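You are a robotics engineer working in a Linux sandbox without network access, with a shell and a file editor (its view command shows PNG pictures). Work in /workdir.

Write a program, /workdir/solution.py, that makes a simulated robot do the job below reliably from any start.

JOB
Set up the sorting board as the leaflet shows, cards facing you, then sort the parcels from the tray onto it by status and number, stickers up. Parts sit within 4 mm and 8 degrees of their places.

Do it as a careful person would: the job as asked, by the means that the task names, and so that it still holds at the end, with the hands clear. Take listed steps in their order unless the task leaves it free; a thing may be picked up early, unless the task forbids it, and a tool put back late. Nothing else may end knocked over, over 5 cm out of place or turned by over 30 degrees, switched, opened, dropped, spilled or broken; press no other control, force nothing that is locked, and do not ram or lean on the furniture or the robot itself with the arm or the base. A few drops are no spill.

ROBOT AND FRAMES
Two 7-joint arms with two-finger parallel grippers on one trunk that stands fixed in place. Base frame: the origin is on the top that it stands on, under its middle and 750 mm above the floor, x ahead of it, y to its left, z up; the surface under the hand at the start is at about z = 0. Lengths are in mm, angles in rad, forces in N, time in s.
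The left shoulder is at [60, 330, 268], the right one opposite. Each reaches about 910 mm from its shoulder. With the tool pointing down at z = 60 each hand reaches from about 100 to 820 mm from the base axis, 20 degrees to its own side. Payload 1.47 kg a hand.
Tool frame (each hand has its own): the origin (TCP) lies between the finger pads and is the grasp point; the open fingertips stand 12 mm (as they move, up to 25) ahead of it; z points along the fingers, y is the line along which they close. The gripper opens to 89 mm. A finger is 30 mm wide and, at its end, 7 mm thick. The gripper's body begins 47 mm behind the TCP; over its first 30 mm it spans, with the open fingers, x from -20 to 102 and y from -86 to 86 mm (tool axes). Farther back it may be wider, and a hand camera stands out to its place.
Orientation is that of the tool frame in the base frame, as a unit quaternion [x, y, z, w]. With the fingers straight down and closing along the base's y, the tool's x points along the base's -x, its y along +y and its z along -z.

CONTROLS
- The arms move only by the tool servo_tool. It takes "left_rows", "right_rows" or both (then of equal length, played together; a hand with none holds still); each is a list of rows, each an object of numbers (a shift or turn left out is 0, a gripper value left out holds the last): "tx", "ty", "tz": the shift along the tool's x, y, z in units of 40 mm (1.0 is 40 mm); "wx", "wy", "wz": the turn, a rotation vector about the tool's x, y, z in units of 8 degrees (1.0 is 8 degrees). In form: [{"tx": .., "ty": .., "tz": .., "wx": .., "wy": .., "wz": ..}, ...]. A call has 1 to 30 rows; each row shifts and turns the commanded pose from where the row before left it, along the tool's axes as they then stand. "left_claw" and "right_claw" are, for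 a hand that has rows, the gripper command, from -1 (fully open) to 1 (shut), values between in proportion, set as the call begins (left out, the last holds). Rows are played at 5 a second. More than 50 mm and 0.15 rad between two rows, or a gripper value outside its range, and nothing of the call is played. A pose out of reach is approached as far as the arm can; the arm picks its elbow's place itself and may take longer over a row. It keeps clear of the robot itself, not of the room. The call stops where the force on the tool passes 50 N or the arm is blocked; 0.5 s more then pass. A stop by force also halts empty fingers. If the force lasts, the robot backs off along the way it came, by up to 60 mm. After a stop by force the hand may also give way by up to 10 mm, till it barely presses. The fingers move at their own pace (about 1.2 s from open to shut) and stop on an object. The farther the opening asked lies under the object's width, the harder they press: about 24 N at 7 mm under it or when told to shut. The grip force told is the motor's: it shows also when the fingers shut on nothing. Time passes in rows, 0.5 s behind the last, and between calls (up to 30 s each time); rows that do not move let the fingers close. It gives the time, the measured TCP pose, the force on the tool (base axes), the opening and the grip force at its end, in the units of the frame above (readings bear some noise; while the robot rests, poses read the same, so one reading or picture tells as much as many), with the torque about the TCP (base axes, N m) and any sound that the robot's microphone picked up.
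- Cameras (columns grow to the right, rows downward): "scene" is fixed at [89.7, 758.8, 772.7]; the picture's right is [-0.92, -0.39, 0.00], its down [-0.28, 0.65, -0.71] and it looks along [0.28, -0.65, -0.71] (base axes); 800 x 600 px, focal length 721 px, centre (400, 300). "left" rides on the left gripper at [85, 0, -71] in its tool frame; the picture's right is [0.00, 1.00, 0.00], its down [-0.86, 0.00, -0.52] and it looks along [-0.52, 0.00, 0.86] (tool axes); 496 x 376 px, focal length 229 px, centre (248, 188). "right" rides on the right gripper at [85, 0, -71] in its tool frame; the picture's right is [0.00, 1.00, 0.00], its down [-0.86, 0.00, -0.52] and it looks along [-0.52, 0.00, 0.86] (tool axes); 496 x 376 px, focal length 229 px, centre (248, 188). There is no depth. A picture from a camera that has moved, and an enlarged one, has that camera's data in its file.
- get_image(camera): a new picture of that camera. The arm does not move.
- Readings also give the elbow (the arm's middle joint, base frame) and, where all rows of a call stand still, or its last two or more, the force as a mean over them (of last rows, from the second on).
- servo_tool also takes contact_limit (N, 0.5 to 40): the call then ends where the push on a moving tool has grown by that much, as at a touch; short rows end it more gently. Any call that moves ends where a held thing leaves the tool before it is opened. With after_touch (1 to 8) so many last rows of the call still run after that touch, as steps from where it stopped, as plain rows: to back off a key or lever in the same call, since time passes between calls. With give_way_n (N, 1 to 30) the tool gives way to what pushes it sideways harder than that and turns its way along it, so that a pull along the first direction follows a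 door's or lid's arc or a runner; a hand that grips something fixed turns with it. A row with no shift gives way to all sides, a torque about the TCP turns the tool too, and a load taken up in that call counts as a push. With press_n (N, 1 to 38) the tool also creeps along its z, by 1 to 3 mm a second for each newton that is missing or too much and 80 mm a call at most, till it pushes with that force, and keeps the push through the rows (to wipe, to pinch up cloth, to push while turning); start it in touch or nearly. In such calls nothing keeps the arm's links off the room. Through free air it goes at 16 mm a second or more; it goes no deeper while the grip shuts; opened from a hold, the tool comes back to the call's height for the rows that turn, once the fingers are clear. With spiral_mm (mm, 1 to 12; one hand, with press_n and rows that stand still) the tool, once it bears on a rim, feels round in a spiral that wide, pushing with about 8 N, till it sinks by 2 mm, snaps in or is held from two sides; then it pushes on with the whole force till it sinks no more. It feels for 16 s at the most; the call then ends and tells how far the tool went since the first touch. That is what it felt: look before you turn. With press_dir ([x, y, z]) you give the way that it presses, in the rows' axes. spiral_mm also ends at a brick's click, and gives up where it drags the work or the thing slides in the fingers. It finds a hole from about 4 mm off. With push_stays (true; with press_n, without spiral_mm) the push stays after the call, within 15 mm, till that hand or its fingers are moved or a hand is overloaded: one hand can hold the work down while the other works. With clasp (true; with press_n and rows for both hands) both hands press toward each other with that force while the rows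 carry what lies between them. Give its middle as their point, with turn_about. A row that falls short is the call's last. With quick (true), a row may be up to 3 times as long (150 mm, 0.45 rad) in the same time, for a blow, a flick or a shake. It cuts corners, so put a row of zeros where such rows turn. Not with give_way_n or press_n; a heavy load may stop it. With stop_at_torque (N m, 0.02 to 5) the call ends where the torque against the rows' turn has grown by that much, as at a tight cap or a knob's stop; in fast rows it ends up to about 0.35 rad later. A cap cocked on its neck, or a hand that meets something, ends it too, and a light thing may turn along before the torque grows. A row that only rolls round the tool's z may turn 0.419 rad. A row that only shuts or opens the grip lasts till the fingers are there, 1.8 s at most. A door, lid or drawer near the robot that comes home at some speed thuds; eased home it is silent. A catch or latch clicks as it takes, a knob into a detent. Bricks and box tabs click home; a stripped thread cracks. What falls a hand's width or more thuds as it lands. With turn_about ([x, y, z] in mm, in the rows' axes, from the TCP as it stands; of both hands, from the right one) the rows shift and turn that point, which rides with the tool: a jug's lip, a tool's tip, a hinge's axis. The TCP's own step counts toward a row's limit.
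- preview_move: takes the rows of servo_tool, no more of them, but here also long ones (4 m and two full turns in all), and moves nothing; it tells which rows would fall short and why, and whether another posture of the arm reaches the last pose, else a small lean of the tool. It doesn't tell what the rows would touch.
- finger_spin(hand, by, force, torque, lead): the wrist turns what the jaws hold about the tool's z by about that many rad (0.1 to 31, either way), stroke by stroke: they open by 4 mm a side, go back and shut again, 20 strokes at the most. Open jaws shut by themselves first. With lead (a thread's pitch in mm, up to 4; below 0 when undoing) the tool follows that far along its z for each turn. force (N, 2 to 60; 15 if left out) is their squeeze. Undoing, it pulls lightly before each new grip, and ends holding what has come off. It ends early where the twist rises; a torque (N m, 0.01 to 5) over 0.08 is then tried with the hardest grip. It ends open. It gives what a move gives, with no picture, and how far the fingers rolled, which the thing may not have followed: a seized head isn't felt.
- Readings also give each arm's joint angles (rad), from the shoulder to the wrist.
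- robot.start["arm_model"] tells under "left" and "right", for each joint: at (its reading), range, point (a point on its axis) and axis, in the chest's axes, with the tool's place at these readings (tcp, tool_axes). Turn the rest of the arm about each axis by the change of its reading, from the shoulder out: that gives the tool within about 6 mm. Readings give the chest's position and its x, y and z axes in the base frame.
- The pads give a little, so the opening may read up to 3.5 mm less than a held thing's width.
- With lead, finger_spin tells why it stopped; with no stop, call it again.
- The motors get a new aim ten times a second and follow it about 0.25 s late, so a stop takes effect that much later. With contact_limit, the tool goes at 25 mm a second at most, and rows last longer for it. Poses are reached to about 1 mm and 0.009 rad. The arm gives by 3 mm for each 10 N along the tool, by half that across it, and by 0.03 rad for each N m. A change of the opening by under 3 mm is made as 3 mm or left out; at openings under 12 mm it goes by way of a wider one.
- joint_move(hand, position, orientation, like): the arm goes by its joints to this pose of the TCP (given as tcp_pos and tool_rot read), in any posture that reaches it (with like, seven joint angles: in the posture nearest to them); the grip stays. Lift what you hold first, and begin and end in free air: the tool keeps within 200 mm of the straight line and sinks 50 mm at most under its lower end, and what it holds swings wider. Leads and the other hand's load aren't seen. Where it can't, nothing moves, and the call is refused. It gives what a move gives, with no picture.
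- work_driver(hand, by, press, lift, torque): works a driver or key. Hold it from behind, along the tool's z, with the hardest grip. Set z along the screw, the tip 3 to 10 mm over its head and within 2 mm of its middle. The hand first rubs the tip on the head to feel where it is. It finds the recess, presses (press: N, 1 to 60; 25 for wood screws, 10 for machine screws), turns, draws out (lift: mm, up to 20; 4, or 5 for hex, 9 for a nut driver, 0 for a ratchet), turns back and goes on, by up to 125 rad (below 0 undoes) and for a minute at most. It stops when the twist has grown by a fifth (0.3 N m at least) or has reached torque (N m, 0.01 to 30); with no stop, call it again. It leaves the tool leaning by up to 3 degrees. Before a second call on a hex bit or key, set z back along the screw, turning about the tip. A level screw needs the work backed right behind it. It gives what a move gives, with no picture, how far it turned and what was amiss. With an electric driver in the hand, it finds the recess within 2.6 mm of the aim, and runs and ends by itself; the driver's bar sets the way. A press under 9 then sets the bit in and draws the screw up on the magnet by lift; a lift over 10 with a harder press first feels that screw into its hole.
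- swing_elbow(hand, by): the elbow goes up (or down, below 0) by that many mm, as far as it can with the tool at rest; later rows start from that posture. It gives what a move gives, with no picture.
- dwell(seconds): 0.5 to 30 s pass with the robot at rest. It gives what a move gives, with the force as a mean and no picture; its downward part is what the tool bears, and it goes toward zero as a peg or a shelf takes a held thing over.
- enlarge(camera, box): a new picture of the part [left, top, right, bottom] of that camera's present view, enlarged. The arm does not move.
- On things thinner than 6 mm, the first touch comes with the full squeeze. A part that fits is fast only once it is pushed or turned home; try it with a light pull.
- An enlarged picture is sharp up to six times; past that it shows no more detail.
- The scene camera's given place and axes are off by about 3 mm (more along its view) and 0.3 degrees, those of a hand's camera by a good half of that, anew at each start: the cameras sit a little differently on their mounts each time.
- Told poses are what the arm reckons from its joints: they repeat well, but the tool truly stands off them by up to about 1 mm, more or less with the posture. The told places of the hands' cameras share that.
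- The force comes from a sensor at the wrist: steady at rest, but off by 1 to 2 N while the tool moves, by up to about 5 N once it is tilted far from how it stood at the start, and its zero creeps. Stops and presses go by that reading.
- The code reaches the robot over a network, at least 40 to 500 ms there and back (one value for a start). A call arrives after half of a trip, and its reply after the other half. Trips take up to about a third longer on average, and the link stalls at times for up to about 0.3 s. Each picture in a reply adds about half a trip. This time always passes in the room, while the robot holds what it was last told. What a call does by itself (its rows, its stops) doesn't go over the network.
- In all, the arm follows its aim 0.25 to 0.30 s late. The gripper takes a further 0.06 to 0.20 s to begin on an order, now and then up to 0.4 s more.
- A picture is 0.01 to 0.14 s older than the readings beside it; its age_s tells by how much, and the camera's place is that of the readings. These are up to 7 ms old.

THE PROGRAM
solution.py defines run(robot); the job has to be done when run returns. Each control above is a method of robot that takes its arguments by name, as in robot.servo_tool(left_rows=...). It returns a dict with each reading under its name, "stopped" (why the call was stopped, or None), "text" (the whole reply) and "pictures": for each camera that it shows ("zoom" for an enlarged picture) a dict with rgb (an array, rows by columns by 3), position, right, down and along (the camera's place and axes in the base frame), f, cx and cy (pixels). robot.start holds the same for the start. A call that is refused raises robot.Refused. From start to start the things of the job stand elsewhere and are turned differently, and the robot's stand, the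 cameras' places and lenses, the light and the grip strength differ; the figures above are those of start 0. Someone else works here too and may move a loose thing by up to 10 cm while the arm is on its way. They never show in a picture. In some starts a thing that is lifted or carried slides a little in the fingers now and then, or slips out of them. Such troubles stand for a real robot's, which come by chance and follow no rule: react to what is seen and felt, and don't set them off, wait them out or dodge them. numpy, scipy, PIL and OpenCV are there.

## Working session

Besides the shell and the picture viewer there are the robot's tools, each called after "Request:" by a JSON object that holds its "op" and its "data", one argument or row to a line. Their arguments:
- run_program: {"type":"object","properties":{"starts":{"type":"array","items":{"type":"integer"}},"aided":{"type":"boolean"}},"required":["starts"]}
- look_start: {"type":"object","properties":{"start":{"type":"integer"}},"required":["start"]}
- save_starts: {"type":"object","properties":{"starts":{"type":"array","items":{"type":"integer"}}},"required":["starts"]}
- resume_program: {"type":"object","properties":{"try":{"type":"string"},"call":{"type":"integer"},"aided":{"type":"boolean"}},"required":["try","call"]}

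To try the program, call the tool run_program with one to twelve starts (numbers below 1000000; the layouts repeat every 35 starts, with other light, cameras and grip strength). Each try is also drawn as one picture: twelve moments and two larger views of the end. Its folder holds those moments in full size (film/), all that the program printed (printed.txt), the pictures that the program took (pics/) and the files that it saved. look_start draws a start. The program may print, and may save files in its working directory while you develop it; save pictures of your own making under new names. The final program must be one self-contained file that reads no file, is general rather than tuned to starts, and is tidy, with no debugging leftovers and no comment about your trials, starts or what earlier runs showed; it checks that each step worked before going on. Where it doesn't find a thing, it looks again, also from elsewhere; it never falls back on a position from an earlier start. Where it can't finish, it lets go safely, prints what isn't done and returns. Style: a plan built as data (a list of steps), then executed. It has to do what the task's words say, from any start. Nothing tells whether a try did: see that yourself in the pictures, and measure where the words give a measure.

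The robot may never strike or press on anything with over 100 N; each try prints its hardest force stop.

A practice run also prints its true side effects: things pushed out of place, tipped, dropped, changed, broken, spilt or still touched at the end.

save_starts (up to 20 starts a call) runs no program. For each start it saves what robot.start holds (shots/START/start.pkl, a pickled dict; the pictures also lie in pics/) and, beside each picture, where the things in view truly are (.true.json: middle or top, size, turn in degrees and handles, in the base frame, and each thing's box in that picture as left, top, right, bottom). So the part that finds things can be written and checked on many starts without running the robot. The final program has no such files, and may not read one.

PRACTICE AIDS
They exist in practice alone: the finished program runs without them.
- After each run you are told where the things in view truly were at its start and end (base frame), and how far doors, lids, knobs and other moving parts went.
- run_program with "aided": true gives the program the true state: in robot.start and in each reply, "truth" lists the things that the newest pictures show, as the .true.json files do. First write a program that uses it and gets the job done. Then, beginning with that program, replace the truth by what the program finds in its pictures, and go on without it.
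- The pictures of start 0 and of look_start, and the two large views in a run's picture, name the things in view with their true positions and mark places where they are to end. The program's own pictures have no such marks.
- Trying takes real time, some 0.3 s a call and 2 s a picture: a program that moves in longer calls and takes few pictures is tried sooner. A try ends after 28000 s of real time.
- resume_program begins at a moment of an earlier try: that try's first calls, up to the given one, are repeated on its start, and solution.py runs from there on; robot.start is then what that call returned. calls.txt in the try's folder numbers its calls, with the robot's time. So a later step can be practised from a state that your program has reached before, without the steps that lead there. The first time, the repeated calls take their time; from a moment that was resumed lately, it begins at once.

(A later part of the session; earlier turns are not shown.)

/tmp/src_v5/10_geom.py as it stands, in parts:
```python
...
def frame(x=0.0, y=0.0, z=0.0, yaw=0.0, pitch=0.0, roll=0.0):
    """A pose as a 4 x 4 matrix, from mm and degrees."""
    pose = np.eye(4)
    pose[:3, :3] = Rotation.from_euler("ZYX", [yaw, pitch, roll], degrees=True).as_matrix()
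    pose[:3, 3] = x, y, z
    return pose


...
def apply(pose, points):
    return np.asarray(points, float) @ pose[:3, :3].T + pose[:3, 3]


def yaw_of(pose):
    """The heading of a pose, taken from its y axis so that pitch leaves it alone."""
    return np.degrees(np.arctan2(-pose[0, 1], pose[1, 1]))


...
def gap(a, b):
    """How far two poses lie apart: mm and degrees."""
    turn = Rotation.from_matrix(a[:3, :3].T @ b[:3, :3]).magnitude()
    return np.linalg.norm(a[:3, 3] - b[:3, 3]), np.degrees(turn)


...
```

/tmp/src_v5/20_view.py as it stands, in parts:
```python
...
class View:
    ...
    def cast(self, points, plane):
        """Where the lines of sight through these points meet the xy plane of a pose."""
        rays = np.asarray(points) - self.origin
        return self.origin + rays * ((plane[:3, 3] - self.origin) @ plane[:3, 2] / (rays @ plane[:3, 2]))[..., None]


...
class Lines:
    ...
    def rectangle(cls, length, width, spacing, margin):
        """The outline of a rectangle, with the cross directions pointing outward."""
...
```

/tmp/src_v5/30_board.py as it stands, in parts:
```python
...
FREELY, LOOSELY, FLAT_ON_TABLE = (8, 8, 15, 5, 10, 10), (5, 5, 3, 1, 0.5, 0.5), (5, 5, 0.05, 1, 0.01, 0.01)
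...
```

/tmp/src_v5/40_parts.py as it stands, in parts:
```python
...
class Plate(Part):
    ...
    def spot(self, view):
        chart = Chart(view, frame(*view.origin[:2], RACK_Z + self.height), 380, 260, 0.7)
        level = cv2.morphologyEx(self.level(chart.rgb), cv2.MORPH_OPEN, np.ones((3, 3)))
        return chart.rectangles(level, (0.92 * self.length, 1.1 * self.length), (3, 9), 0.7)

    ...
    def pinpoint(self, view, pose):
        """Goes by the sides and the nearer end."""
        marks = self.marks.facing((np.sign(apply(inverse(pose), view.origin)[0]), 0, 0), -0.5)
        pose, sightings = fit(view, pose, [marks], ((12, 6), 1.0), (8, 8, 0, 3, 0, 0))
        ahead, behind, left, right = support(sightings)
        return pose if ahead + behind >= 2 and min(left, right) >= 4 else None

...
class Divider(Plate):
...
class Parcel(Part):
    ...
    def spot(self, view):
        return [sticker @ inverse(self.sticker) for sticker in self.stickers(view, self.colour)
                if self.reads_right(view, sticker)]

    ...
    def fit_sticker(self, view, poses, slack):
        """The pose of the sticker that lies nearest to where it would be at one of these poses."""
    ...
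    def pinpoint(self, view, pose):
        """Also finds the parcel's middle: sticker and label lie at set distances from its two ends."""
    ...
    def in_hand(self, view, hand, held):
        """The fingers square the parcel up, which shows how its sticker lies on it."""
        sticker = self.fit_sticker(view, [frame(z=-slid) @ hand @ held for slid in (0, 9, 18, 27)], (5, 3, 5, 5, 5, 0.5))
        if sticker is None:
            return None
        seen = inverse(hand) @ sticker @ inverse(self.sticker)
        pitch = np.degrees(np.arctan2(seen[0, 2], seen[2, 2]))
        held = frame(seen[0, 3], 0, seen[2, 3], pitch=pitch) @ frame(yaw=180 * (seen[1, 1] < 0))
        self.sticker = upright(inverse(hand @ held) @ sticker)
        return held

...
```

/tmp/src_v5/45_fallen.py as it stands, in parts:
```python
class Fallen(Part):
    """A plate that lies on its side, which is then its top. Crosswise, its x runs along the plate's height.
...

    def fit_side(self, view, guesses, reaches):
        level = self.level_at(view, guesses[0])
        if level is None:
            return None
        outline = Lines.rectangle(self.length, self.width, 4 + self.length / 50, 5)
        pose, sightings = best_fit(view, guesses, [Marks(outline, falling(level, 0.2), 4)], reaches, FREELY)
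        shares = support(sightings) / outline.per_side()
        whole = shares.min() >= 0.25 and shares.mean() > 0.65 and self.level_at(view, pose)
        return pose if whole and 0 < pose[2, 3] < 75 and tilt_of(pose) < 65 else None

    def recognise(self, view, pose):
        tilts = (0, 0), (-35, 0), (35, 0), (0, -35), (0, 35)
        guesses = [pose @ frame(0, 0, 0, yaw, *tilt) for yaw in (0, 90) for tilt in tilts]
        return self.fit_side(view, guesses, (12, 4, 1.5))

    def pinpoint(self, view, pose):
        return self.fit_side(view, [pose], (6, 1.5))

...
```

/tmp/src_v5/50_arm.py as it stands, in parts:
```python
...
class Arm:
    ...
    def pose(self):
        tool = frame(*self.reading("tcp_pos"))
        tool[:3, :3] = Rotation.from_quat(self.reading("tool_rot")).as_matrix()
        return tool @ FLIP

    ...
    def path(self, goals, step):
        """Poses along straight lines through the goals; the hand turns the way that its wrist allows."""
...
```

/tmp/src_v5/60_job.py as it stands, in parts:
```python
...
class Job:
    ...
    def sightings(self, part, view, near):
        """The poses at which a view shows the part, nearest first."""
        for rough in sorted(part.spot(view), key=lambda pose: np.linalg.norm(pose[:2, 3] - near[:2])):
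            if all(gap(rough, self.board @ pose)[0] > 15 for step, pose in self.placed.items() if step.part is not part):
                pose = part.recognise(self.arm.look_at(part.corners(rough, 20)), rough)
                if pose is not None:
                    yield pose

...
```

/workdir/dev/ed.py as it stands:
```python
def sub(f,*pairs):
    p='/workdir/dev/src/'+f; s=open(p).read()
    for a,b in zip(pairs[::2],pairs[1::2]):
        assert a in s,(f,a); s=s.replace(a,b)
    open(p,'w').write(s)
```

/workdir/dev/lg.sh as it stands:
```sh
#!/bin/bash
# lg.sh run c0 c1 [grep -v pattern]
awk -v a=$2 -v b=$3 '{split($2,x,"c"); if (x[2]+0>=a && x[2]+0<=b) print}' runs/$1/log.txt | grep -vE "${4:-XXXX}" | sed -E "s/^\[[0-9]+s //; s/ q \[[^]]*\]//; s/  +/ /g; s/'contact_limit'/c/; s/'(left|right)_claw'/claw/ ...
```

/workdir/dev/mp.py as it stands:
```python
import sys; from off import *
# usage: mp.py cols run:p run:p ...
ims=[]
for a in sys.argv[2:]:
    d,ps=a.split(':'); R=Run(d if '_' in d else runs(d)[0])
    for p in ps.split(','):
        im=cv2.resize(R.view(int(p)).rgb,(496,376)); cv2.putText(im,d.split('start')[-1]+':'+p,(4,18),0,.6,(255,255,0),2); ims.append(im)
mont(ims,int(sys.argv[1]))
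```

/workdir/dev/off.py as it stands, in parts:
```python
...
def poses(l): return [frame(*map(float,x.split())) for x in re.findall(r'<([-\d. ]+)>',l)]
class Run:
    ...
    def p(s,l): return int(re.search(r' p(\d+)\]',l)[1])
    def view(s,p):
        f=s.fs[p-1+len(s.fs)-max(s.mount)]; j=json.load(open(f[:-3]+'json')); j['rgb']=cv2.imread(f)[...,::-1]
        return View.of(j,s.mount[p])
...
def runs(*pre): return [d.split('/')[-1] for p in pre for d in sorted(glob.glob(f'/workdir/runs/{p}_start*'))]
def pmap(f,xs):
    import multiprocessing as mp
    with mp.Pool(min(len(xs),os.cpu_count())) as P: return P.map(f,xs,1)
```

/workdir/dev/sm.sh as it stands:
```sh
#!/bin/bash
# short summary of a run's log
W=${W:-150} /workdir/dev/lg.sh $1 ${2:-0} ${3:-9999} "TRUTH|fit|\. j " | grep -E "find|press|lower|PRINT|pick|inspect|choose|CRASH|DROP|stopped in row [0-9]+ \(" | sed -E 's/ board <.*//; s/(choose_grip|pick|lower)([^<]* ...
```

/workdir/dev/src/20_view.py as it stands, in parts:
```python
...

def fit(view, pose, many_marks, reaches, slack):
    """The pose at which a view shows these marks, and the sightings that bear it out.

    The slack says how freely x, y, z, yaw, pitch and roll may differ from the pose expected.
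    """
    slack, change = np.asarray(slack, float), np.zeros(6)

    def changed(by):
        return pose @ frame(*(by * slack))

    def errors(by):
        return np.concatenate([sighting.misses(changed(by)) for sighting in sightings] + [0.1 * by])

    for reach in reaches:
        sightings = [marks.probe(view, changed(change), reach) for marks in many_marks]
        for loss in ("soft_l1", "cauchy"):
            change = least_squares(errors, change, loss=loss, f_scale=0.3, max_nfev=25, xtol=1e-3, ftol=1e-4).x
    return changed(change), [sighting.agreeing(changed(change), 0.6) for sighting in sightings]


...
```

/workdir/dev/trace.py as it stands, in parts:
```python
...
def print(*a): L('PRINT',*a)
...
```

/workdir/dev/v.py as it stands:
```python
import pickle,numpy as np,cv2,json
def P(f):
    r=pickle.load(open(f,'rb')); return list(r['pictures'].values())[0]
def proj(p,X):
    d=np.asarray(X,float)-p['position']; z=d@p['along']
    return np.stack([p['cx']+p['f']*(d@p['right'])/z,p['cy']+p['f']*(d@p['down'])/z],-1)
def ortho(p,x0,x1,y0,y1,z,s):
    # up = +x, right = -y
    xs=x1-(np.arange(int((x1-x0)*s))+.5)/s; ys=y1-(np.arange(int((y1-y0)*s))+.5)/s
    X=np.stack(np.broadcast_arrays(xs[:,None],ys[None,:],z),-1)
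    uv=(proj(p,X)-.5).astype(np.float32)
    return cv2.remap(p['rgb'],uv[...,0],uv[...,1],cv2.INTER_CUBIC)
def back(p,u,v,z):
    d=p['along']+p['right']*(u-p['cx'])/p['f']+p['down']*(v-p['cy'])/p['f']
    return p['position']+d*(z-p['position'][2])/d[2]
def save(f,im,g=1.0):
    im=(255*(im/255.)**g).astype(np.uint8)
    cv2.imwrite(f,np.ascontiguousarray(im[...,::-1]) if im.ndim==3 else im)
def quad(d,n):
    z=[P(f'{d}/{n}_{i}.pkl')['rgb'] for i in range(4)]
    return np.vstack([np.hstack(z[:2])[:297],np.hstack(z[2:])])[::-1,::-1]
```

```bash
cd /workdir; dev/sm.sh 038_start130 60 | grep -v inspect | cut -c1-130; W=150 dev/lg.sh 038_start130 232 240 TRUTH | grep bfit; cd dev; python3 mp.py 3 038_start130:26,71,96
```

```text
c60 p20] pick divider -> <349.8 -256.8 52.3 176.9 0 0>
c63 p20] DROP divider 1
c64 p20] PRINT divider 1: dropped on purpose
c74 p26] find divider -> (fallen divider, <324.1 239.9 16.6 179.4 -0.7 -39.3>)
c77 p28] choose_grip fallen divider -> (92.62, left, <53 0 15.1 0 0 0>, 0)
c84 p30] lower -> 14.82
c85 p30] . s l 18 {'press_n': 28} <334.5 245.1 38.5 178.9 0.3 -0.3> F [ 1. 7.6 26.7] w 30.00 8
c88 p30] PRINT divider 1: the fallen divider lay where it couldn't be gripped
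c103 p40] find divider -> (fallen divider, <332.2 237.7 12.4 179.9 -1.5 -33.4>)
c106 p42] choose_grip fallen divider -> (32.69, left, <53 0 15.1 0 0 0>, 0)
c113 p44] lower -> 14.86
c114 p44] . s l 27 {'press_n': 28} <368.9 240.4 27.9 178.6 0.6 1> F [ 4.9 -6.5 26.4] w 26.90 4
c117 p44] PRINT divider 1: the fallen divider lay where it couldn't be gripped
c127 p51] find divider -> (fallen divider, <350.1 257 5.4 0.6 -1 -13.2>)
c130 p53] choose_grip fallen divider -> (72.01, left, <53 0 15.1 0 0 0>, 0)
c138 p55] lower -> 6.09
c139 p55] . s l 18 {'press_n': 28} <347.8 253.9 34.8 0.5 -0.5 1> F [-8.5 2.1 28.7] w 23.80 3
c142 p55] PRINT divider 1: the fallen divider lay where it couldn't be gripped
c151 p61] find divider -> (fallen divider, <350.8 249.9 0.5 0.4 2.3 -0.6>)
c154 p63] choose_grip fallen divider -> (35.01, left, <53 0 15.1 0 0 0>, 0)
c162 p65] lower -> 5.72
c163 p65] . s l 18 {'press_n': 28} <365.4 251.7 29.3 0.3 -0.7 0.2> F [ 2.9 4.3 26.9] w 23.00 3
c166 p65] PRINT divider 1: the fallen divider lay where it couldn't be gripped
c176 p72] find divider -> (fallen divider, <364.6 250.8 0.6 -0.1 -0.3 -10>)
c179 p74] choose_grip fallen divider -> (66.01, left, <53 0 15.1 0 0 0>, 0)
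c187 p76] lower -> 5.05
c188 p76] . s l 20 {'press_n': 28} <376 260.9 30.1 -0.8 0 -1.3> F [-1.5 -0.7 3.4] w 21.10 0 stops so far: 1, the hardest at 50 N s
c191 p76] PRINT divider 1: stopped in row 14 (left hand): the force on the tool passed its limit at 50 N (the readings are from af
c200 p82] find divider -> (fallen divider, <376.3 261.5 2.2 -0.2 1.2 8.8>)
c203 p84] choose_grip fallen divider -> (4.00, left, <53 0 15.1 0 0 0>, 0)
c218 p87] lower -> 1.60
c219 p87] . s l 18 {'press_n': 28} <381.7 267.1 29 -0.3 -0.5 0.8> F [-3.6 4. 30.2] w 23.00 3 stops so far: 1, the hardest at 50 N
c222 p87] PRINT divider 1: the fingers met something
c231 p93] find divider -> (fallen divider, <381.7 265.2 1.1 -0.3 2.4 10>)
c234 p95] choose_grip fallen divider -> (4.32, right, <-53 0 15.1 180 0 0>, 180)
c240 p96] PRINT divider 1: the fallen divider isn't where it was
c240 p96] PRINT FAILED divider 1
c238 p96] bfit <381.7 265.2 1.1 -0.3 2.4 10> -> <381.4 265.7 -0.5 0 0.9 0.5> [ 0 4 27 29] [ 0 4 27 29]
```

View /workdir/dev/a.png

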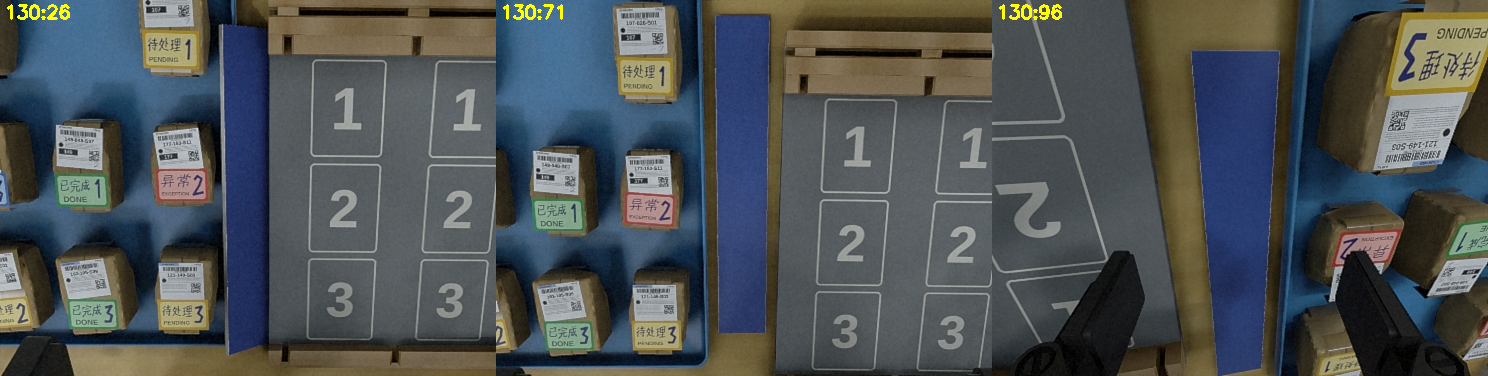

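```bash
cd /workdir/dev; cat > /tmp/t.py <<'E'
import sys; sys.path.insert(0,'/workdir/dev')
from off import *
V=[(0,0),(-1,-.5),(-1,-1),(-2,-1),(-1,-1.5)]
def f(d):
    R=Run(d); out=[]; T=[]; 
    for l in R.lines:
        m=re.search(r'TRUTH short divider (.*)',l)
        if m: T.append(list(map(float,m[1].replace('None','0').split())))
        m=re.search(r'(find .*fallen divider|   pick  fallen divider)',l)
        if m:
            P=poses(l)[-1]; t=[t for t in T if np.hypot(t[0]-P[0,3],t[1]-P[1,3])<8]
            if not t: continue
            t=t[-1]; v=R.view(R.p(l)); row=[m[1].strip()[0]=='p',abs(t[4]-90)]
            for dl,dw in V:
                F=Fallen(Divider()); F.length+=dl; F.width+=dw
                q=F.pinpoint(v,P)
                row+=[np.nan]*2 if q is None else [apply(q,(0,0,-2.5))[2]-t[2],abs(np.degrees(np.arcsin(q[2,1])))-abs(t[4]-90)]
            out.append(row)
    return out
a=np.array(sum(pmap(f,runs('038','027')),[]),float)
for k in (0,1):
    b=a[a[:,0]==k]; print('pick' if k else 'find',len(b))
    for i,v in enumerate(V): print(v,'nan',np.isnan(b[:,2+2*i]).sum(),'z',np.nanmean(b[:,2+2*i]).round(1),np.nanstd(b[:,2+2*i]).round(1),'roll',np.nanmean(b[:,3+2*i]).round(1),np.nanstd(b[:,3+2*i]).round(1),np.nanmax(abs(b[:,3+2*i])).round(1))
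print(np.sort(a[a[:,0]==0,1]))
E
python3 /tmp/t.py
```

```text
find 27
(0, 0) nan 1 z -2.7 1.5 roll 4.4 4.5 13.0
(-1, -0.5) nan 0 z -0.4 1.8 roll 2.9 4.4 12.0
(-1, -1) nan 0 z 1.0 2.5 roll 2.3 3.9 10.1
(-2, -1) nan 0 z 2.0 2.2 roll 2.4 4.0 10.7
(-1, -1.5) nan 1 z 2.9 3.7 roll 1.6 3.7 8.3
pick 12
(0, 0) nan 0 z -1.0 0.6 roll 0.4 0.5 1.5
(-1, -0.5) nan 0 z 0.3 0.5 roll 0.4 0.5 1.7
(-1, -1) nan 0 z 1.5 0.6 roll 0.6 0.5 1.6
(-2, -1) nan 0 z 1.7 0.6 roll 0.6 0.6 1.6
(-1, -1.5) nan 0 z 2.7 0.6 roll 1.2 1.6 6.1
[ 0.  0.  0.  0.  0.  0.  0.  0.  0.  0.  1.  1.  1.  1.  1.  1.  7.  7.  7.  7.  7. 10. 17. 17. 33. 38. 43.]
```

```bash
cd /workdir/dev; python3 - <<'E'
from ed import sub
sub('45_fallen.py',
'''    def fit_side(self, view, guesses, reaches):
''','''    def fit_side(self, view, guesses, reaches, slack=FREELY, of_each_edge=0.25):
        """The pose at which its outline shows, if enough of that does."""
''',
'Lines.rectangle(self.length, self.width, 4 + self.length / 50, 5)','Lines.rectangle(self.length - 1, self.width - 0.5, 4 + self.length / 50, 5)',
'reaches, FREELY)','reaches, slack)',
'shares.min() >= 0.25','shares.min() >= of_each_edge',
'''        tilts = (0, 0), (-35, 0), (35, 0), (0, -35), (0, 35)
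        guesses = [pose @ frame(0, 0, 0, yaw, *tilt) for yaw in (0, 90) for tilt in tilts]
        return self.fit_side(view, guesses, (12, 4, 1.5))
''','''        """A slight roll hardly shows from above, so it counts as level where that fits."""
        turns, tilts = [pose, pose @ frame(yaw=90)], ((0, 0), (-35, 0), (35, 0), (0, -35), (0, 35))
        level = self.fit_side(view, turns, (12, 4, 1.5), (*FREELY[:5], 0), of_each_edge=0.75)
        if level is not None:
            return level
        return self.fit_side(view, [turn @ frame(0, 0, 0, 0, *tilt) for turn in turns for tilt in tilts], (12, 4, 1.5))
''',
'self.fit_side(view, [pose], (6, 1.5))','self.fit_side(view, [pose], (6, 1.5), of_each_edge=0)',
'0 < pose[2, 3] < 75','-3 < pose[2, 3] < 75')
E
cat > /tmp/t.py <<'E'
import sys; sys.path.insert(0,'/workdir/dev')
from off import *
def f(d):
    R=Run(d); out=[]; T=[]; 
    for l in R.lines:
        m=re.search(r'TRUTH short divider (.*)',l)
        if m: T.append(list(map(float,m[1].replace('None','0').split())))
        if re.search(r'find .*fallen divider',l):
            P=poses(l)[-1]; t=[t for t in T if np.hypot(t[0]-P[0,3],t[1]-P[1,3])<8]
            if not t: continue
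            t=t[-1]; v=R.view(R.p(l)); g=frame(*v.cast(P[:3,3],frame(z=25)),yaw_of(P))
            q=Fallen(Divider()).recognise(v,g)
            out.append([abs(t[4]-90)]+([np.nan]*2 if q is None else [apply(q,(0,0,-2.5))[2]-t[2],abs(np.degrees(np.arcsin(q[2,1])))]))
    return out
a=np.array(sum(pmap(f,runs('038','027')),[]),float); print(a[np.argsort(a[:,0])].T.round(0))
E
python3 /tmp/t.py; cd ..; awk 'length>120{print FILENAME": "FNR": "length}' dev/src/*.py
```

```text
[[ 0.  0.  0.  0.  0.  0.  0.  0.  0.  0.  1.  1.  1.  1.  1.  1.  7.  7.  7.  7.  7. 10. 17. 17. 33. 38. 43.]
 [ 0.  1.  0.  1.  1.  1.  1.  1.  2.  0.  0. -0. -0. -1. -1. -1. -3. -3. -2. -4. -4.  1. -1. -1. -3. -0.  0.]
 [ 0.  0.  0.  0.  1.  0.  0.  0.  0.  0.  0. 10.  0.  0.  0.  0. 18. 19. 19. 18. 18. 10. 19. 19. 32. 39. 44.]]
dev/src/40_parts.py: 222: 121
dev/src/60_job.py: 119: 121
```

```bash
cd /workdir/dev; python3 - <<'E'
from ed import sub
sub('40_parts.py',
'''        sticker = self.fit_sticker(view, [frame(z=-slid) @ hand @ held for slid in (0, 9, 18, 27)], (5, 3, 5, 5, 5, 0.5))
''','''        guesses = [frame(z=-slid) @ hand @ held for slid in (0, 9, 18, 27)]
        sticker = self.fit_sticker(view, guesses, (5, 3, 5, 5, 5, 0.5))
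''')
sub('60_job.py',
'''        for rough in sorted(part.spot(view), key=lambda pose: np.linalg.norm(pose[:2, 3] - near[:2])):
            if all(gap(rough, self.board @ pose)[0] > 15 for step, pose in self.placed.items() if step.part is not part):
''','''        taken = [self.board @ pose for step, pose in self.placed.items() if step.part is not part]
        for rough in sorted(part.spot(view), key=lambda pose: np.linalg.norm(pose[:2, 3] - near[:2])):
            if all(gap(rough, pose)[0] > 15 for pose in taken):
''')
E
cd ..; dev/mk.sh dev/trace.py
```

```text
1394 solution.py
```

Request:
{"op": "run_program", "data": {
  "starts": [169,167,146,151,142,140,141,143,144,145,147,148]
}}

```text
start 169: the program ran to its end; ended at 1038 s after 751 calls; force stops 0; side effects: none; picture: runs/039_start169/film.png
truly, at the start (base frame, mm): sorting board middle [298.0, 4.0, 16.0], turned -87.0 degrees; short divider middle [297.0, -268.0, 31.0], turned -91.0 degrees; short divider middle [297.0, -302.0, 31.0], turned -91.0 degrees; short divider middle [296.0, -336.0, 31.0], turned -91.0 degrees; short divider middle [296.0, -370.0, 31.0], turned -91.0 degrees; short divider middle [295.0, -404.0, 31.0], turned -91.0 degrees; lane card middle [501.0, -383.0, 43.0], turned -91.0 degrees; lane card middle [464.0, -295.0, 43.0], turned -91.0 degrees; lane card middle [502.0, -295.0, 43.0], turned -91.0 degrees; lane card middle [463.0, -383.0, 43.0], turned -91.0 degrees; small parcel middle [411.0, 293.0, 25.0], turned -91.0 degrees; small parcel middle [199.0, 449.0, 22.0], turned -86.0 degrees; small parcel middle [199.0, 293.0, 28.0], turned -91.0 degrees; small parcel middle [411.0, 371.0, 25.0], turned -94.0 degrees; small parcel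 middle [411.0, 527.0, 21.0], turned -93.0 degrees; small parcel middle [305.0, 449.0, 27.0], turned -88.0 degrees
truly, at the end (base frame, mm): sorting board middle [298.0, 4.0, 16.0], turned -87.0 degrees; short divider middle [274.0, 202.0, 37.0], turned -87.0 degrees; short divider middle [279.0, 102.0, 37.0], turned -87.0 degrees; short divider middle [284.0, 2.0, 37.0], turned -87.0 degrees; short divider middle [290.0, -98.0, 37.0], turned -87.0 degrees; short divider middle [296.0, -197.0, 37.0], turned -87.0 degrees; lane card middle [435.0, 162.0, 49.0], turned -87.0 degrees; lane card middle [440.0, 61.0, 49.0], turned -87.0 degrees; lane card middle [446.0, -38.0, 49.0], turned -87.0 degrees; lane card middle [451.0, -139.0, 49.0], turned -87.0 degrees; small parcel middle [362.0, 157.0, 35.0], turned -87.0 degrees; small parcel middle [278.0, 152.0, 32.0], turned -87.0 degrees; small parcel middle [194.0, 148.0, 38.0], turned -87.0 degrees; small parcel middle [368.0, 57.0, 35.0], turned -87.0 degrees; small parcel middle [284.0, 53.0, 31.0], turned -87.0 degrees; small parcel middle [200.0, 47.0, 37.0], turned -87.0 degrees

start 167: the program ran to its end; ended at 1082 s after 786 calls; force stops 0; side effects: none; picture: runs/039_start167/film.png
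truly, at the start (base frame, mm): sorting board middle [324.0, 55.0, 16.0], turned -91.0 degrees; short divider middle [292.0, -209.0, 31.0], turned -89.0 degrees; short divider middle [292.0, -243.0, 31.0], turned -89.0 degrees; short divider middle [293.0, -277.0, 31.0], turned -89.0 degrees; short divider middle [293.0, -311.0, 31.0], turned -89.0 degrees; short divider middle [294.0, -345.0, 31.0], turned -89.0 degrees; lane card middle [499.0, -317.0, 43.0], turned -89.0 degrees; lane card middle [459.0, -230.0, 43.0], turned -89.0 degrees; lane card middle [497.0, -229.0, 43.0], turned -89.0 degrees; lane card middle [461.0, -318.0, 43.0], turned -89.0 degrees; small parcel middle [411.0, 343.0, 25.0], turned -91.0 degrees; small parcel middle [199.0, 499.0, 22.0], turned -86.0 degrees; small parcel middle [199.0, 343.0, 28.0], turned -91.0 degrees; small parcel middle [411.0, 421.0, 25.0], turned -94.0 degrees; small parcel middle [411.0, 577.0, 21.0], turned -93.0 degrees; small parcel middle [305.0, 499.0, 27.0], turned -88.0 degrees
truly, at the end (base frame, mm): sorting board middle [324.0, 55.0, 16.0], turned -91.0 degrees; short divider middle [315.0, 256.0, 37.0], turned -91.0 degrees; short divider middle [314.0, 156.0, 37.0], turned -91.0 degrees; short divider middle [312.0, 56.0, 37.0], turned -91.0 degrees; short divider middle [310.0, -45.0, 37.0], turned -91.0 degrees; short divider middle [309.0, -145.0, 37.0], turned -91.0 degrees; lane card middle [472.0, 203.0, 49.0], turned -91.0 degrees; lane card middle [470.0, 103.0, 49.0], turned -90.0 degrees; lane card middle [468.0, 4.0, 49.0], turned -91.0 degrees; lane card middle [467.0, -97.0, 49.0], turned -91.0 degrees; small parcel middle [399.0, 204.0, 35.0], turned -91.0 degrees; small parcel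 middle [315.0, 206.0, 32.0], turned -91.0 degrees; small parcel middle [231.0, 208.0, 38.0], turned -91.0 degrees; small parcel middle [398.0, 103.0, 35.0], turned -90.0 degrees; small parcel middle [314.0, 105.0, 31.0], turned -91.0 degrees; small parcel middle [229.0, 106.0, 37.0], turned -91.0 degrees

start 146: the program ran to its end; ended at 1403 s after 771 calls; force stops 0; side effects: none; picture: runs/039_start146/film.png
truly, at the start (base frame, mm): sorting board middle [310.0, 28.0, 16.0], turned 1.0 degrees; short divider middle [329.0, -276.0, 31.0], turned -85.0 degrees; short divider middle [332.0, -310.0, 31.0], turned -85.0 degrees; short divider middle [334.0, -344.0, 31.0], turned -85.0 degrees; short divider middle [337.0, -377.0, 31.0], turned -85.0 degrees; short divider middle [340.0, -411.0, 31.0], turned -85.0 degrees; lane card middle [542.0, -371.0, 43.0], turned -85.0 degrees; lane card middle [497.0, -287.0, 43.0], turned -85.0 degrees; lane card middle [535.0, -284.0, 43.0], turned -85.0 degrees; lane card middle [504.0, -374.0, 43.0], turned -85.0 degrees; small parcel middle [461.0, 293.0, 25.0], turned -91.0 degrees; small parcel middle [249.0, 449.0, 22.0], turned -86.0 degrees; small parcel middle [249.0, 293.0, 28.0], turned -91.0 degrees; small parcel middle [656.0, 406.0, 21.0], turned -22.0 degrees; small parcel middle [461.0, 527.0, 21.0], turned -93.0 degrees; small parcel middle [355.0, 449.0, 27.0], turned -88.0 degrees
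truly, at the end (base frame, mm): sorting board middle [310.0, 28.0, 16.0], turned 1.0 degrees; short divider middle [110.0, 13.0, 37.0], turned 0.0 degrees; short divider middle [210.0, 14.0, 37.0], turned 1.0 degrees; short divider middle [310.0, 15.0, 37.0], turned 0.0 degrees; short divider middle [409.0, 16.0, 37.0], turned 0.0 degrees; short divider middle [509.0, 18.0, 37.0], turned 0.0 degrees; lane card middle [159.0, 171.0, 49.0], turned 0.0 degrees; lane card middle [258.0, 173.0, 49.0], turned 0.0 degrees; lane card middle [359.0, 173.0, 49.0], turned 1.0 degrees; lane card middle [459.0, 174.0, 49.0], turned 1.0 degrees; small parcel middle [160.0, 98.0, 35.0], turned 0.0 degrees; small parcel middle [161.0, 13.0, 32.0], turned 0.0 degrees; small parcel middle [160.0, -68.0, 38.0], turned 0.0 degrees; small parcel middle [260.0, 99.0, 35.0], turned 2.0 degrees; small parcel middle [260.0, 15.0, 31.0], turned 2.0 degrees; small parcel middle [261.0, -70.0, 37.0], turned 2.0 degrees

start 151: the program ran to its end; ended at 1164 s after 723 calls; force stops 0; side effects: none; picture: runs/039_start151/film.png
truly, at the start (base frame, mm): sorting board middle [285.0, -5.0, 16.0], turned 2.0 degrees; short divider middle [320.0, -268.0, 31.0], turned -85.0 degrees; short divider middle [323.0, -302.0, 31.0], turned -85.0 degrees; short divider middle [326.0, -336.0, 31.0], turned -85.0 degrees; short divider middle [328.0, -370.0, 31.0], turned -85.0 degrees; short divider middle [331.0, -403.0, 31.0], turned -85.0 degrees; lane card middle [533.0, -363.0, 43.0], turned -85.0 degrees; lane card middle [488.0, -278.0, 43.0], turned -85.0 degrees; lane card middle [526.0, -275.0, 43.0], turned -85.0 degrees; lane card middle [496.0, -366.0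, 43.0], turned -85.0 degrees; small parcel middle [461.0, 293.0, 25.0], turned -91.0 degrees; small parcel middle [249.0, 449.0, 22.0], turned -86.0 degrees; small parcel middle [249.0, 293.0, 28.0], turned -91.0 degrees; small parcel middle [461.0, 371.0, 25.0], turned -94.0 degrees; small parcel middle [461.0, 527.0, 21.0], turned -93.0 degrees; small parcel middle [355.0, 449.0, 27.0], turned -88.0 degrees
truly, at the end (base frame, mm): sorting board middle [285.0, -5.0, 16.0], turned 2.0 degrees; short divider middle [86.0, -24.0, 37.0], turned 2.0 degrees; short divider middle [186.0, -22.0, 37.0], turned 2.0 degrees; short divider middle [286.0, -18.0, 37.0], turned 2.0 degrees; short divider middle [386.0, -12.0, 37.0], turned 2.0 degrees; short divider middle [486.0, -9.0, 37.0], turned 2.0 degrees; lane card middle [129.0, 134.0, 49.0], turned 2.0 degrees; lane card middle [228.0, 139.0, 49.0], turned 2.0 degrees; lane card middle [330.0, 142.0, 49.0], turned 2.0 degrees; lane card middle [430.0, 146.0, 49.0], turned 2.0 degrees; small parcel middle [132.0, 61.0, 35.0], turned 2.0 degrees; small parcel middle [135.0, -23.0, 32.0], turned 2.0 degrees; small parcel middle [140.0, -106.0, 38.0], turned 2.0 degrees; small parcel middle [232.0, 66.0, 35.0], turned 3.0 degrees; small parcel middle [235.0, -20.0, 31.0], turned 2.0 degrees; small parcel middle [239.0, -104.0, 37.0], turned 2.0 degrees

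start 142: the program ran to its end; ended at 1091 s after 760 calls; force stops 0; side effects: none; picture: runs/039_start142/film.png
truly, at the start (base frame, mm): sorting board middle [276.0, 0.0, 16.0], turned -93.0 degrees; short divider middle [313.0, -275.0, 31.0], turned -88.0 degrees; short divider middle [314.0, -309.0, 31.0], turned -88.0 degrees; short divider middle [315.0, -343.0, 31.0], turned -88.0 degrees; short divider middle [317.0, -377.0, 31.0], turned -88.0 degrees; short divider middle [318.0, -411.0, 31.0], turned -88.0 degrees; lane card middle [522.0, -379.0, 43.0], turned -88.0 degrees; lane card middle [480.0, -293.0, 43.0], turned -88.0 degrees; lane card middle [518.0, -291.0, 43.0], turned -88.0 degrees; lane card middle [484.0, -381.0, 43.0], turned -88.0 degrees; small parcel middle [461.0, 293.0, 25.0], turned -91.0 degrees; small parcel middle [249.0, 449.0, 22.0], turned -86.0 degrees; small parcel middle [249.0, 293.0, 28.0], turned -91.0 degrees; small parcel middle [468.0, 365.0, 25.0], turned 85.0 degrees; small parcel middle [461.0, 527.0, 21.0], turned -93.0 degrees; small parcel middle [355.0, 449.0, 27.0], turned -88.0 degrees
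truly, at the end (base frame, mm): sorting board middle [276.0, 0.0, 16.0], turned -93.0 degrees; short divider middle [272.0, 201.0, 37.0], turned -93.0 degrees; short divider middle [268.0, 100.0, 37.0], turned -93.0 degrees; short divider middle [264.0, 1.0, 37.0], turned -93.0 degrees; short divider middle [258.0, -99.0, 37.0], turned -93.0 degrees; short divider middle [254.0, -200.0, 37.0], turned -92.0 degrees; lane card middle [429.0, 143.0, 49.0], turned -93.0 degrees; lane card middle [423.0, 43.0, 49.0], turned -93.0 degrees; lane card middle [419.0, -57.0, 49.0], turned -93.0 degrees; lane card middle [414.0, -155.0, 49.0], turned -92.0 degrees; small parcel middle [355.0, 146.0, 35.0], turned -93.0 degrees; small parcel middle [273.0, 151.0, 32.0], turned -93.0 degrees; small parcel middle [188.0, 154.0, 38.0], turned -93.0 degrees; small parcel middle [350.0, 46.0, 35.0], turned -93.0 degrees; small parcel middle [267.0, 50.0, 31.0], turned -93.0 degrees; small parcel middle [183.0, 55.0, 37.0], turned -92.0 degrees

start 140: the program ran to its end; ended at 1191 s after 751 calls; force stops 0; side effects: none; picture: runs/039_start140/film.png
truly, at the start (base frame, mm): sorting board middle [324.0, -97.0, 16.0], turned -91.0 degrees; short divider middle [330.0, -378.0, 31.0], turned -88.0 degrees; short divider middle [332.0, -412.0, 31.0], turned -88.0 degrees; short divider middle [333.0, -446.0, 31.0], turned -88.0 degrees; short divider middle [335.0, -480.0, 31.0], turned -88.0 degrees; short divider middle [336.0, -514.0, 31.0], turned -88.0 degrees; lane card middle [540.0, -481.0, 43.0], turned -88.0 degrees; lane card middle [498.0, -395.0, 43.0], turned -88.0 degrees; lane card middle [536.0, -394.0, 43.0], turned -88.0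 degrees; lane card middle [502.0, -483.0, 43.0], turned -88.0 degrees; small parcel middle [461.0, 193.0, 25.0], turned -91.0 degrees; small parcel middle [249.0, 349.0, 22.0], turned -86.0 degrees; small parcel middle [249.0, 193.0, 28.0], turned -91.0 degrees; small parcel middle [461.0, 271.0, 25.0], turned -94.0 degrees; small parcel middle [461.0, 427.0, 21.0], turned -93.0 degrees; small parcel middle [355.0, 349.0, 27.0], turned -88.0 degrees
truly, at the end (base frame, mm): sorting board middle [324.0, -97.0, 16.0], turned -91.0 degrees; short divider middle [316.0, 104.0, 37.0], turned -91.0 degrees; short divider middle [315.0, 4.0, 37.0], turned -92.0 degrees; short divider middle [312.0, -96.0, 37.0], turned -92.0 degrees; short divider middle [309.0, -196.0, 37.0], turned -92.0 degrees; short divider middle [307.0, -297.0, 37.0], turned -91.0 degrees; lane card middle [474.0, 50.0, 49.0], turned -91.0 degrees; lane card middle [470.0, -50.0, 49.0], turned -91.0 degrees; lane card middle [469.0, -149.0, 49.0], turned -92.0 degrees; lane card middle [466.0, -250.0, 49.0], turned -91.0 degrees; small parcel middle [401.0, 52.0, 35.0], turned -92.0 degrees; small parcel middle [317.0, 53.0, 32.0], turned -93.0 degrees; small parcel middle [232.0, 55.0, 38.0], turned -91.0 degrees; small parcel middle [398.0, -49.0, 35.0], turned -89.0 degrees; small parcel middle [314.0, -47.0, 31.0], turned -91.0 degrees; small parcel middle [230.0, -45.0, 37.0], turned -90.0 degrees

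start 141: the program ran to its end; ended at 964 s after 686 calls; force stops 0; side effects: none; picture: runs/039_start141/film.png
truly, at the start (base frame, mm): sorting board middle [356.0, -2.0, 16.0], turned -91.0 degrees; short divider middle [350.0, -271.0, 31.0], turned -90.0 degrees; short divider middle [350.0, -305.0, 31.0], turned -90.0 degrees; short divider middle [350.0, -339.0, 31.0], turned -90.0 degrees; short divider middle [350.0, -373.0, 31.0], turned -90.0 degrees; short divider middle [350.0, -407.0, 31.0], turned -90.0 degrees; lane card middle [555.0, -382.0, 43.0], turned -90.0 degrees; lane card middle [517.0, -294.0, 43.0], turned -90.0 degrees; lane card middle [555.0, -294.0, 43.0], turned -90.0 degrees; lane card middle [517.0, -382.0, 43.0], turned -90.0 degrees; small parcel middle [461.0, 293.0, 25.0], turned -91.0 degrees; small parcel middle [249.0, 449.0, 22.0], turned -86.0 degrees; small parcel middle [249.0, 293.0, 28.0], turned -91.0 degrees; small parcel middle [461.0, 371.0, 25.0], turned -94.0 degrees; small parcel middle [461.0, 527.0, 21.0], turned -93.0 degrees; small parcel middle [355.0, 449.0, 27.0], turned -88.0 degrees
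truly, at the end (base frame, mm): sorting board middle [356.0, -2.0, 16.0], turned -91.0 degrees; short divider middle [346.0, 197.0, 37.0], turned -91.0 degrees; short divider middle [344.0, 99.0, 37.0], turned -91.0 degrees; short divider middle [345.0, -2.0, 37.0], turned -91.0 degrees; short divider middle [342.0, -101.0, 37.0], turned -91.0 degrees; short divider middle [341.0, -201.0, 37.0], turned -91.0 degrees; lane card middle [504.0, 146.0, 49.0], turned -91.0 degrees; lane card middle [502.0, 45.0, 49.0], turned -91.0 degrees; lane card middle [500.0, -54.0, 49.0], turned -91.0 degrees; lane card middle [499.0, -155.0, 49.0], turned -90.0 degrees; small parcel middle [431.0, 148.0, 35.0], turned -91.0 degrees; small parcel middle [348.0, 148.0, 32.0], turned -91.0 degrees; small parcel middle [262.0, 149.0, 38.0], turned -91.0 degrees; small parcel middle [430.0, 48.0, 35.0], turned -91.0 degrees; small parcel middle [345.0, 49.0, 31.0], turned -91.0 degrees; small parcel middle [261.0, 50.0, 37.0], turned -91.0 degrees

start 143: the program ran to its end; ended at 1351 s after 773 calls; force stops 0; side effects: none; picture: runs/039_start143/film.png
truly, at the start (base frame, mm): sorting board middle [317.0, 1.0, 16.0], turned -89.0 degrees; short divider middle [337.0, -264.0, 31.0], turned -88.0 degrees; short divider middle [339.0, -298.0, 31.0], turned -88.0 degrees; short divider middle [340.0, -332.0, 31.0], turned -88.0 degrees; short divider middle [342.0, -365.0, 31.0], turned -88.0 degrees; short divider middle [343.0, -399.0, 31.0], turned -88.0 degrees; lane card middle [547.0, -367.0, 43.0], turned -88.0 degrees; lane card middle [505.0, -281.0, 43.0], turned -88.0 degrees; lane card middle [543.0, -279.0, 43.0], turned -88.0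 degrees; lane card middle [509.0, -368.0, 43.0], turned -88.0 degrees; small parcel middle [461.0, 293.0, 25.0], turned -91.0 degrees; small parcel middle [249.0, 449.0, 22.0], turned -86.0 degrees; small parcel middle [249.0, 293.0, 28.0], turned -91.0 degrees; small parcel middle [461.0, 371.0, 25.0], turned -94.0 degrees; small parcel middle [461.0, 527.0, 21.0], turned -93.0 degrees; small parcel middle [355.0, 449.0, 27.0], turned -88.0 degrees
truly, at the end (base frame, mm): sorting board middle [317.0, 1.0, 16.0], turned -89.0 degrees; short divider middle [300.0, 200.0, 37.0], turned -89.0 degrees; short divider middle [304.0, 101.0, 37.0], turned -89.0 degrees; short divider middle [305.0, 1.0, 37.0], turned -89.0 degrees; short divider middle [307.0, -99.0, 37.0], turned -89.0 degrees; short divider middle [309.0, -200.0, 37.0], turned -89.0 degrees; lane card middle [460.0, 154.0, 49.0], turned -89.0 degrees; lane card middle [462.0, 54.0, 49.0], turned -89.0 degrees; lane card middle [464.0, -45.0, 49.0], turned -89.0 degrees; lane card middle [466.0, -146.0, 49.0], turned -88.0 degrees; small parcel middle [387.0, 154.0, 35.0], turned -89.0 degrees; small parcel middle [303.0, 152.0, 32.0], turned -89.0 degrees; small parcel middle [218.0, 148.0, 38.0], turned -89.0 degrees; small parcel middle [389.0, 55.0, 35.0], turned -89.0 degrees; small parcel middle [306.0, 52.0, 31.0], turned -89.0 degrees; small parcel middle [222.0, 50.0, 37.0], turned -89.0 degrees

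start 144: the program ran to its end; ended at 1024 s after 686 calls; force stops 0; side effects: none; picture: runs/039_start144/film.png
truly, at the start (base frame, mm): sorting board middle [360.0, 11.0, 16.0], turned -90.0 degrees; short divider middle [325.0, -265.0, 31.0], turned -89.0 degrees; short divider middle [326.0, -299.0, 31.0], turned -89.0 degrees; short divider middle [326.0, -333.0, 31.0], turned -89.0 degrees; short divider middle [327.0, -367.0, 31.0], turned -89.0 degrees; short divider middle [328.0, -401.0, 31.0], turned -89.0 degrees; lane card middle [532.0, -373.0, 43.0], turned -89.0 degrees; lane card middle [492.0, -286.0, 43.0], turned -89.0 degrees; lane card middle [530.0, -285.0, 43.0], turned -89.0 degrees; lane card middle [494.0, -374.0, 43.0], turned -89.0 degrees; small parcel middle [461.0, 293.0, 25.0], turned -91.0 degrees; small parcel middle [249.0, 449.0, 22.0], turned -86.0 degrees; small parcel middle [249.0, 293.0, 28.0], turned -91.0 degrees; small parcel middle [461.0, 371.0, 25.0], turned -94.0 degrees; small parcel middle [461.0, 527.0, 21.0], turned -93.0 degrees; small parcel middle [355.0, 449.0, 27.0], turned -88.0 degrees
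truly, at the end (base frame, mm): sorting board middle [360.0, 11.0, 16.0], turned -90.0 degrees; short divider middle [346.0, 211.0, 37.0], turned -90.0 degrees; short divider middle [347.0, 111.0, 37.0], turned -90.0 degrees; short divider middle [347.0, 10.0, 37.0], turned -90.0 degrees; short divider middle [348.0, -90.0, 37.0], turned -90.0 degrees; short divider middle [349.0, -189.0, 37.0], turned -89.0 degrees; lane card middle [504.0, 160.0, 49.0], turned -90.0 degrees; lane card middle [505.0, 62.0, 49.0], turned -90.0 degrees; lane card middle [505.0, -38.0, 49.0], turned -89.0 degrees; lane card middle [505.0, -139.0, 49.0], turned -90.0 degrees; small parcel middle [432.0, 161.0, 35.0], turned -90.0 degrees; small parcel middle [348.0, 160.0, 32.0], turned -90.0 degrees; small parcel middle [263.0, 159.0, 38.0], turned -90.0 degrees; small parcel middle [432.0, 61.0, 35.0], turned -90.0 degrees; small parcel middle [349.0, 59.0, 31.0], turned -90.0 degrees; small parcel middle [263.0, 60.0, 37.0], turned -90.0 degrees

start 145: the program ran to its end; ended at 892 s after 684 calls; force stops 0; side effects: none; picture: runs/039_start145/film.png
truly, at the start (base frame, mm): sorting board middle [370.0, 7.0, 16.0], turned -86.0 degrees; short divider middle [329.0, -267.0, 31.0], turned -93.0 degrees; short divider middle [328.0, -301.0, 31.0], turned -93.0 degrees; short divider middle [326.0, -335.0, 31.0], turned -93.0 degrees; short divider middle [324.0, -369.0, 31.0], turned -93.0 degrees; short divider middle [322.0, -403.0, 31.0], turned -93.0 degrees; lane card middle [528.0, -389.0, 43.0], turned -93.0 degrees; lane card middle [495.0, -299.0, 43.0], turned -93.0 degrees; lane card middle [533.0, -301.0, 43.0], turned -93.0 degrees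; lane card middle [490.0, -387.0, 43.0], turned -93.0 degrees; small parcel middle [461.0, 293.0, 25.0], turned -91.0 degrees; small parcel middle [249.0, 449.0, 22.0], turned -86.0 degrees; small parcel middle [249.0, 293.0, 28.0], turned -91.0 degrees; small parcel middle [461.0, 371.0, 25.0], turned -94.0 degrees; small parcel middle [461.0, 527.0, 21.0], turned -93.0 degrees; small parcel middle [355.0, 449.0, 27.0], turned -88.0 degrees
truly, at the end (base frame, mm): sorting board middle [370.0, 7.0, 16.0], turned -86.0 degrees; short divider middle [345.0, 207.0, 37.0], turned -86.0 degrees; short divider middle [352.0, 106.0, 37.0], turned -87.0 degrees; short divider middle [358.0, 7.0, 37.0], turned -87.0 degrees; short divider middle [363.0, -94.0, 37.0], turned -86.0 degrees; short divider middle [370.0, -193.0, 37.0], turned -86.0 degrees; lane card middle [506.0, 165.0, 49.0], turned -86.0 degrees; lane card middle [511.0, 68.0, 49.0], turned -86.0 degrees; lane card middle [525.0, -134.0, 49.0], turned -86.0 degrees; small parcel middle [434.0, 160.0, 35.0], turned -86.0 degrees; small parcel middle [349.0, 154.0, 32.0], turned -87.0 degrees; small parcel middle [439.0, 60.0, 35.0], turned -86.0 degrees; small parcel middle [356.0, 54.0, 31.0], turned -86.0 degrees; small parcel middle [272.0, 49.0, 37.0], turned -86.0 degrees; small parcel middle [446.0, -39.0, 34.0], turned -86.0 degrees; small parcel middle [362.0, -45.0, 30.0], turned -86.0 degrees

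start 147: the program ran to its end; ended at 1093 s after 818 calls; force stops 0; side effects: none; picture: runs/039_start147/film.png
truly, at the start (base frame, mm): sorting board middle [336.0, -187.0, 16.0], turned -90.0 degrees; short divider middle [264.0, -475.0, 31.0], turned -87.0 degrees; short divider middle [266.0, -509.0, 31.0], turned -87.0 degrees; short divider middle [268.0, -543.0, 31.0], turned -87.0 degrees; short divider middle [270.0, -577.0, 31.0], turned -87.0 degrees; short divider middle [272.0, -611.0, 31.0], turned -87.0 degrees; lane card middle [475.0, -574.0, 43.0], turned -87.0 degrees; lane card middle [432.0, -489.0, 43.0], turned -87.0 degrees; lane card middle [470.0, -486.0, 43.0], turned -87.0 degrees; lane card middle [437.0, -577.0, 43.0], turned -87.0 degrees; small parcel middle [461.0, 93.0, 25.0], turned -91.0 degrees; small parcel middle [249.0, 249.0, 22.0], turned -86.0 degrees; small parcel middle [249.0, 93.0, 28.0], turned -91.0 degrees; small parcel middle [461.0, 171.0, 25.0], turned -94.0 degrees; small parcel middle [461.0, 327.0, 21.0], turned -93.0 degrees; small parcel middle [355.0, 249.0, 27.0], turned -88.0 degrees
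truly, at the end (base frame, mm): sorting board middle [336.0, -187.0, 16.0], turned -90.0 degrees; short divider middle [324.0, 13.0, 37.0], turned -90.0 degrees; short divider middle [324.0, -87.0, 37.0], turned -90.0 degrees; short divider middle [324.0, -187.0, 37.0], turned -90.0 degrees; short divider middle [323.0, -287.0, 37.0], turned -90.0 degrees; short divider middle [323.0, -387.0, 37.0], turned -90.0 degrees; lane card middle [480.0, -138.0, 49.0], turned -90.0 degrees; lane card middle [481.0, -238.0, 49.0], turned -90.0 degrees; lane card middle [481.0, -337.0, 49.0], turned -91.0 degrees; small parcel middle [409.0, -38.0, 35.0], turned -90.0 degrees; small parcel middle [325.0, -38.0, 32.0], turned -90.0 degrees; small parcel middle [241.0, -38.0, 38.0], turned -90.0 degrees; small parcel middle [409.0, -139.0, 35.0], turned -91.0 degrees; small parcel middle [325.0, -139.0, 31.0], turned -90.0 degrees; small parcel middle [240.0, -138.0, 37.0], turned -90.0 degrees; small parcel middle [409.0, -237.0, 34.0], turned -90.0 degrees

start 148: the program ran to its end; ended at 976 s after 687 calls; force stops 0; side effects: none; picture: runs/039_start148/film.png
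truly, at the start (base frame, mm): sorting board middle [348.0, 7.0, 16.0], turned -88.0 degrees; short divider middle [321.0, -279.0, 31.0], turned -87.0 degrees; short divider middle [322.0, -312.0, 31.0], turned -87.0 degrees; short divider middle [324.0, -346.0, 31.0], turned -87.0 degrees; short divider middle [326.0, -380.0, 31.0], turned -87.0 degrees; short divider middle [327.0, -414.0, 31.0], turned -87.0 degrees; lane card middle [531.0, -381.0, 43.0], turned -87.0 degrees; lane card middle [489.0, -295.0, 43.0], turned -87.0 degrees; lane card middle [527.0, -293.0, 43.0], turned -87.0 degrees; lane card middle [493.0, -382.0, 43.0], turned -87.0 degrees; small parcel middle [461.0, 293.0, 25.0], turned -91.0 degrees; small parcel middle [249.0, 293.0, 28.0], turned -91.0 degrees; small parcel middle [461.0, 371.0, 25.0], turned -94.0 degrees; small parcel middle [461.0, 527.0, 21.0], turned -93.0 degrees; small parcel middle [355.0, 449.0, 27.0], turned -88.0 degrees; small parcel middle [355.0, 371.0, 24.0], turned -91.0 degrees
truly, at the end (base frame, mm): sorting board middle [348.0, 7.0, 16.0], turned -88.0 degrees; short divider middle [328.0, 207.0, 37.0], turned -88.0 degrees; short divider middle [332.0, 107.0, 37.0], turned -88.0 degrees; short divider middle [334.0, 7.0, 37.0], turned -88.0 degrees; short divider middle [338.0, -93.0, 37.0], turned -88.0 degrees; short divider middle [342.0, -193.0, 37.0], turned -88.0 degrees; lane card middle [492.0, 63.0, 49.0], turned -88.0 degrees; lane card middle [495.0, -38.0, 49.0], turned -88.0 degrees; small parcel middle [332.0, 157.0, 32.0], turned -89.0 degrees; small parcel middle [248.0, 155.0, 38.0], turned -88.0 degrees; small parcel middle [418.0, 60.0, 35.0], turned -87.0 degrees; small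 parcel middle [336.0, 57.0, 31.0], turned -88.0 degrees; small parcel middle [251.0, 54.0, 37.0], turned -87.0 degrees; small parcel middle [423.0, -40.0, 34.0], turned -88.0 degrees; small parcel middle [339.0, -43.0, 30.0], turned -88.0 degrees; small parcel middle [255.0, -45.0, 36.0], turned -87.0 degrees
```

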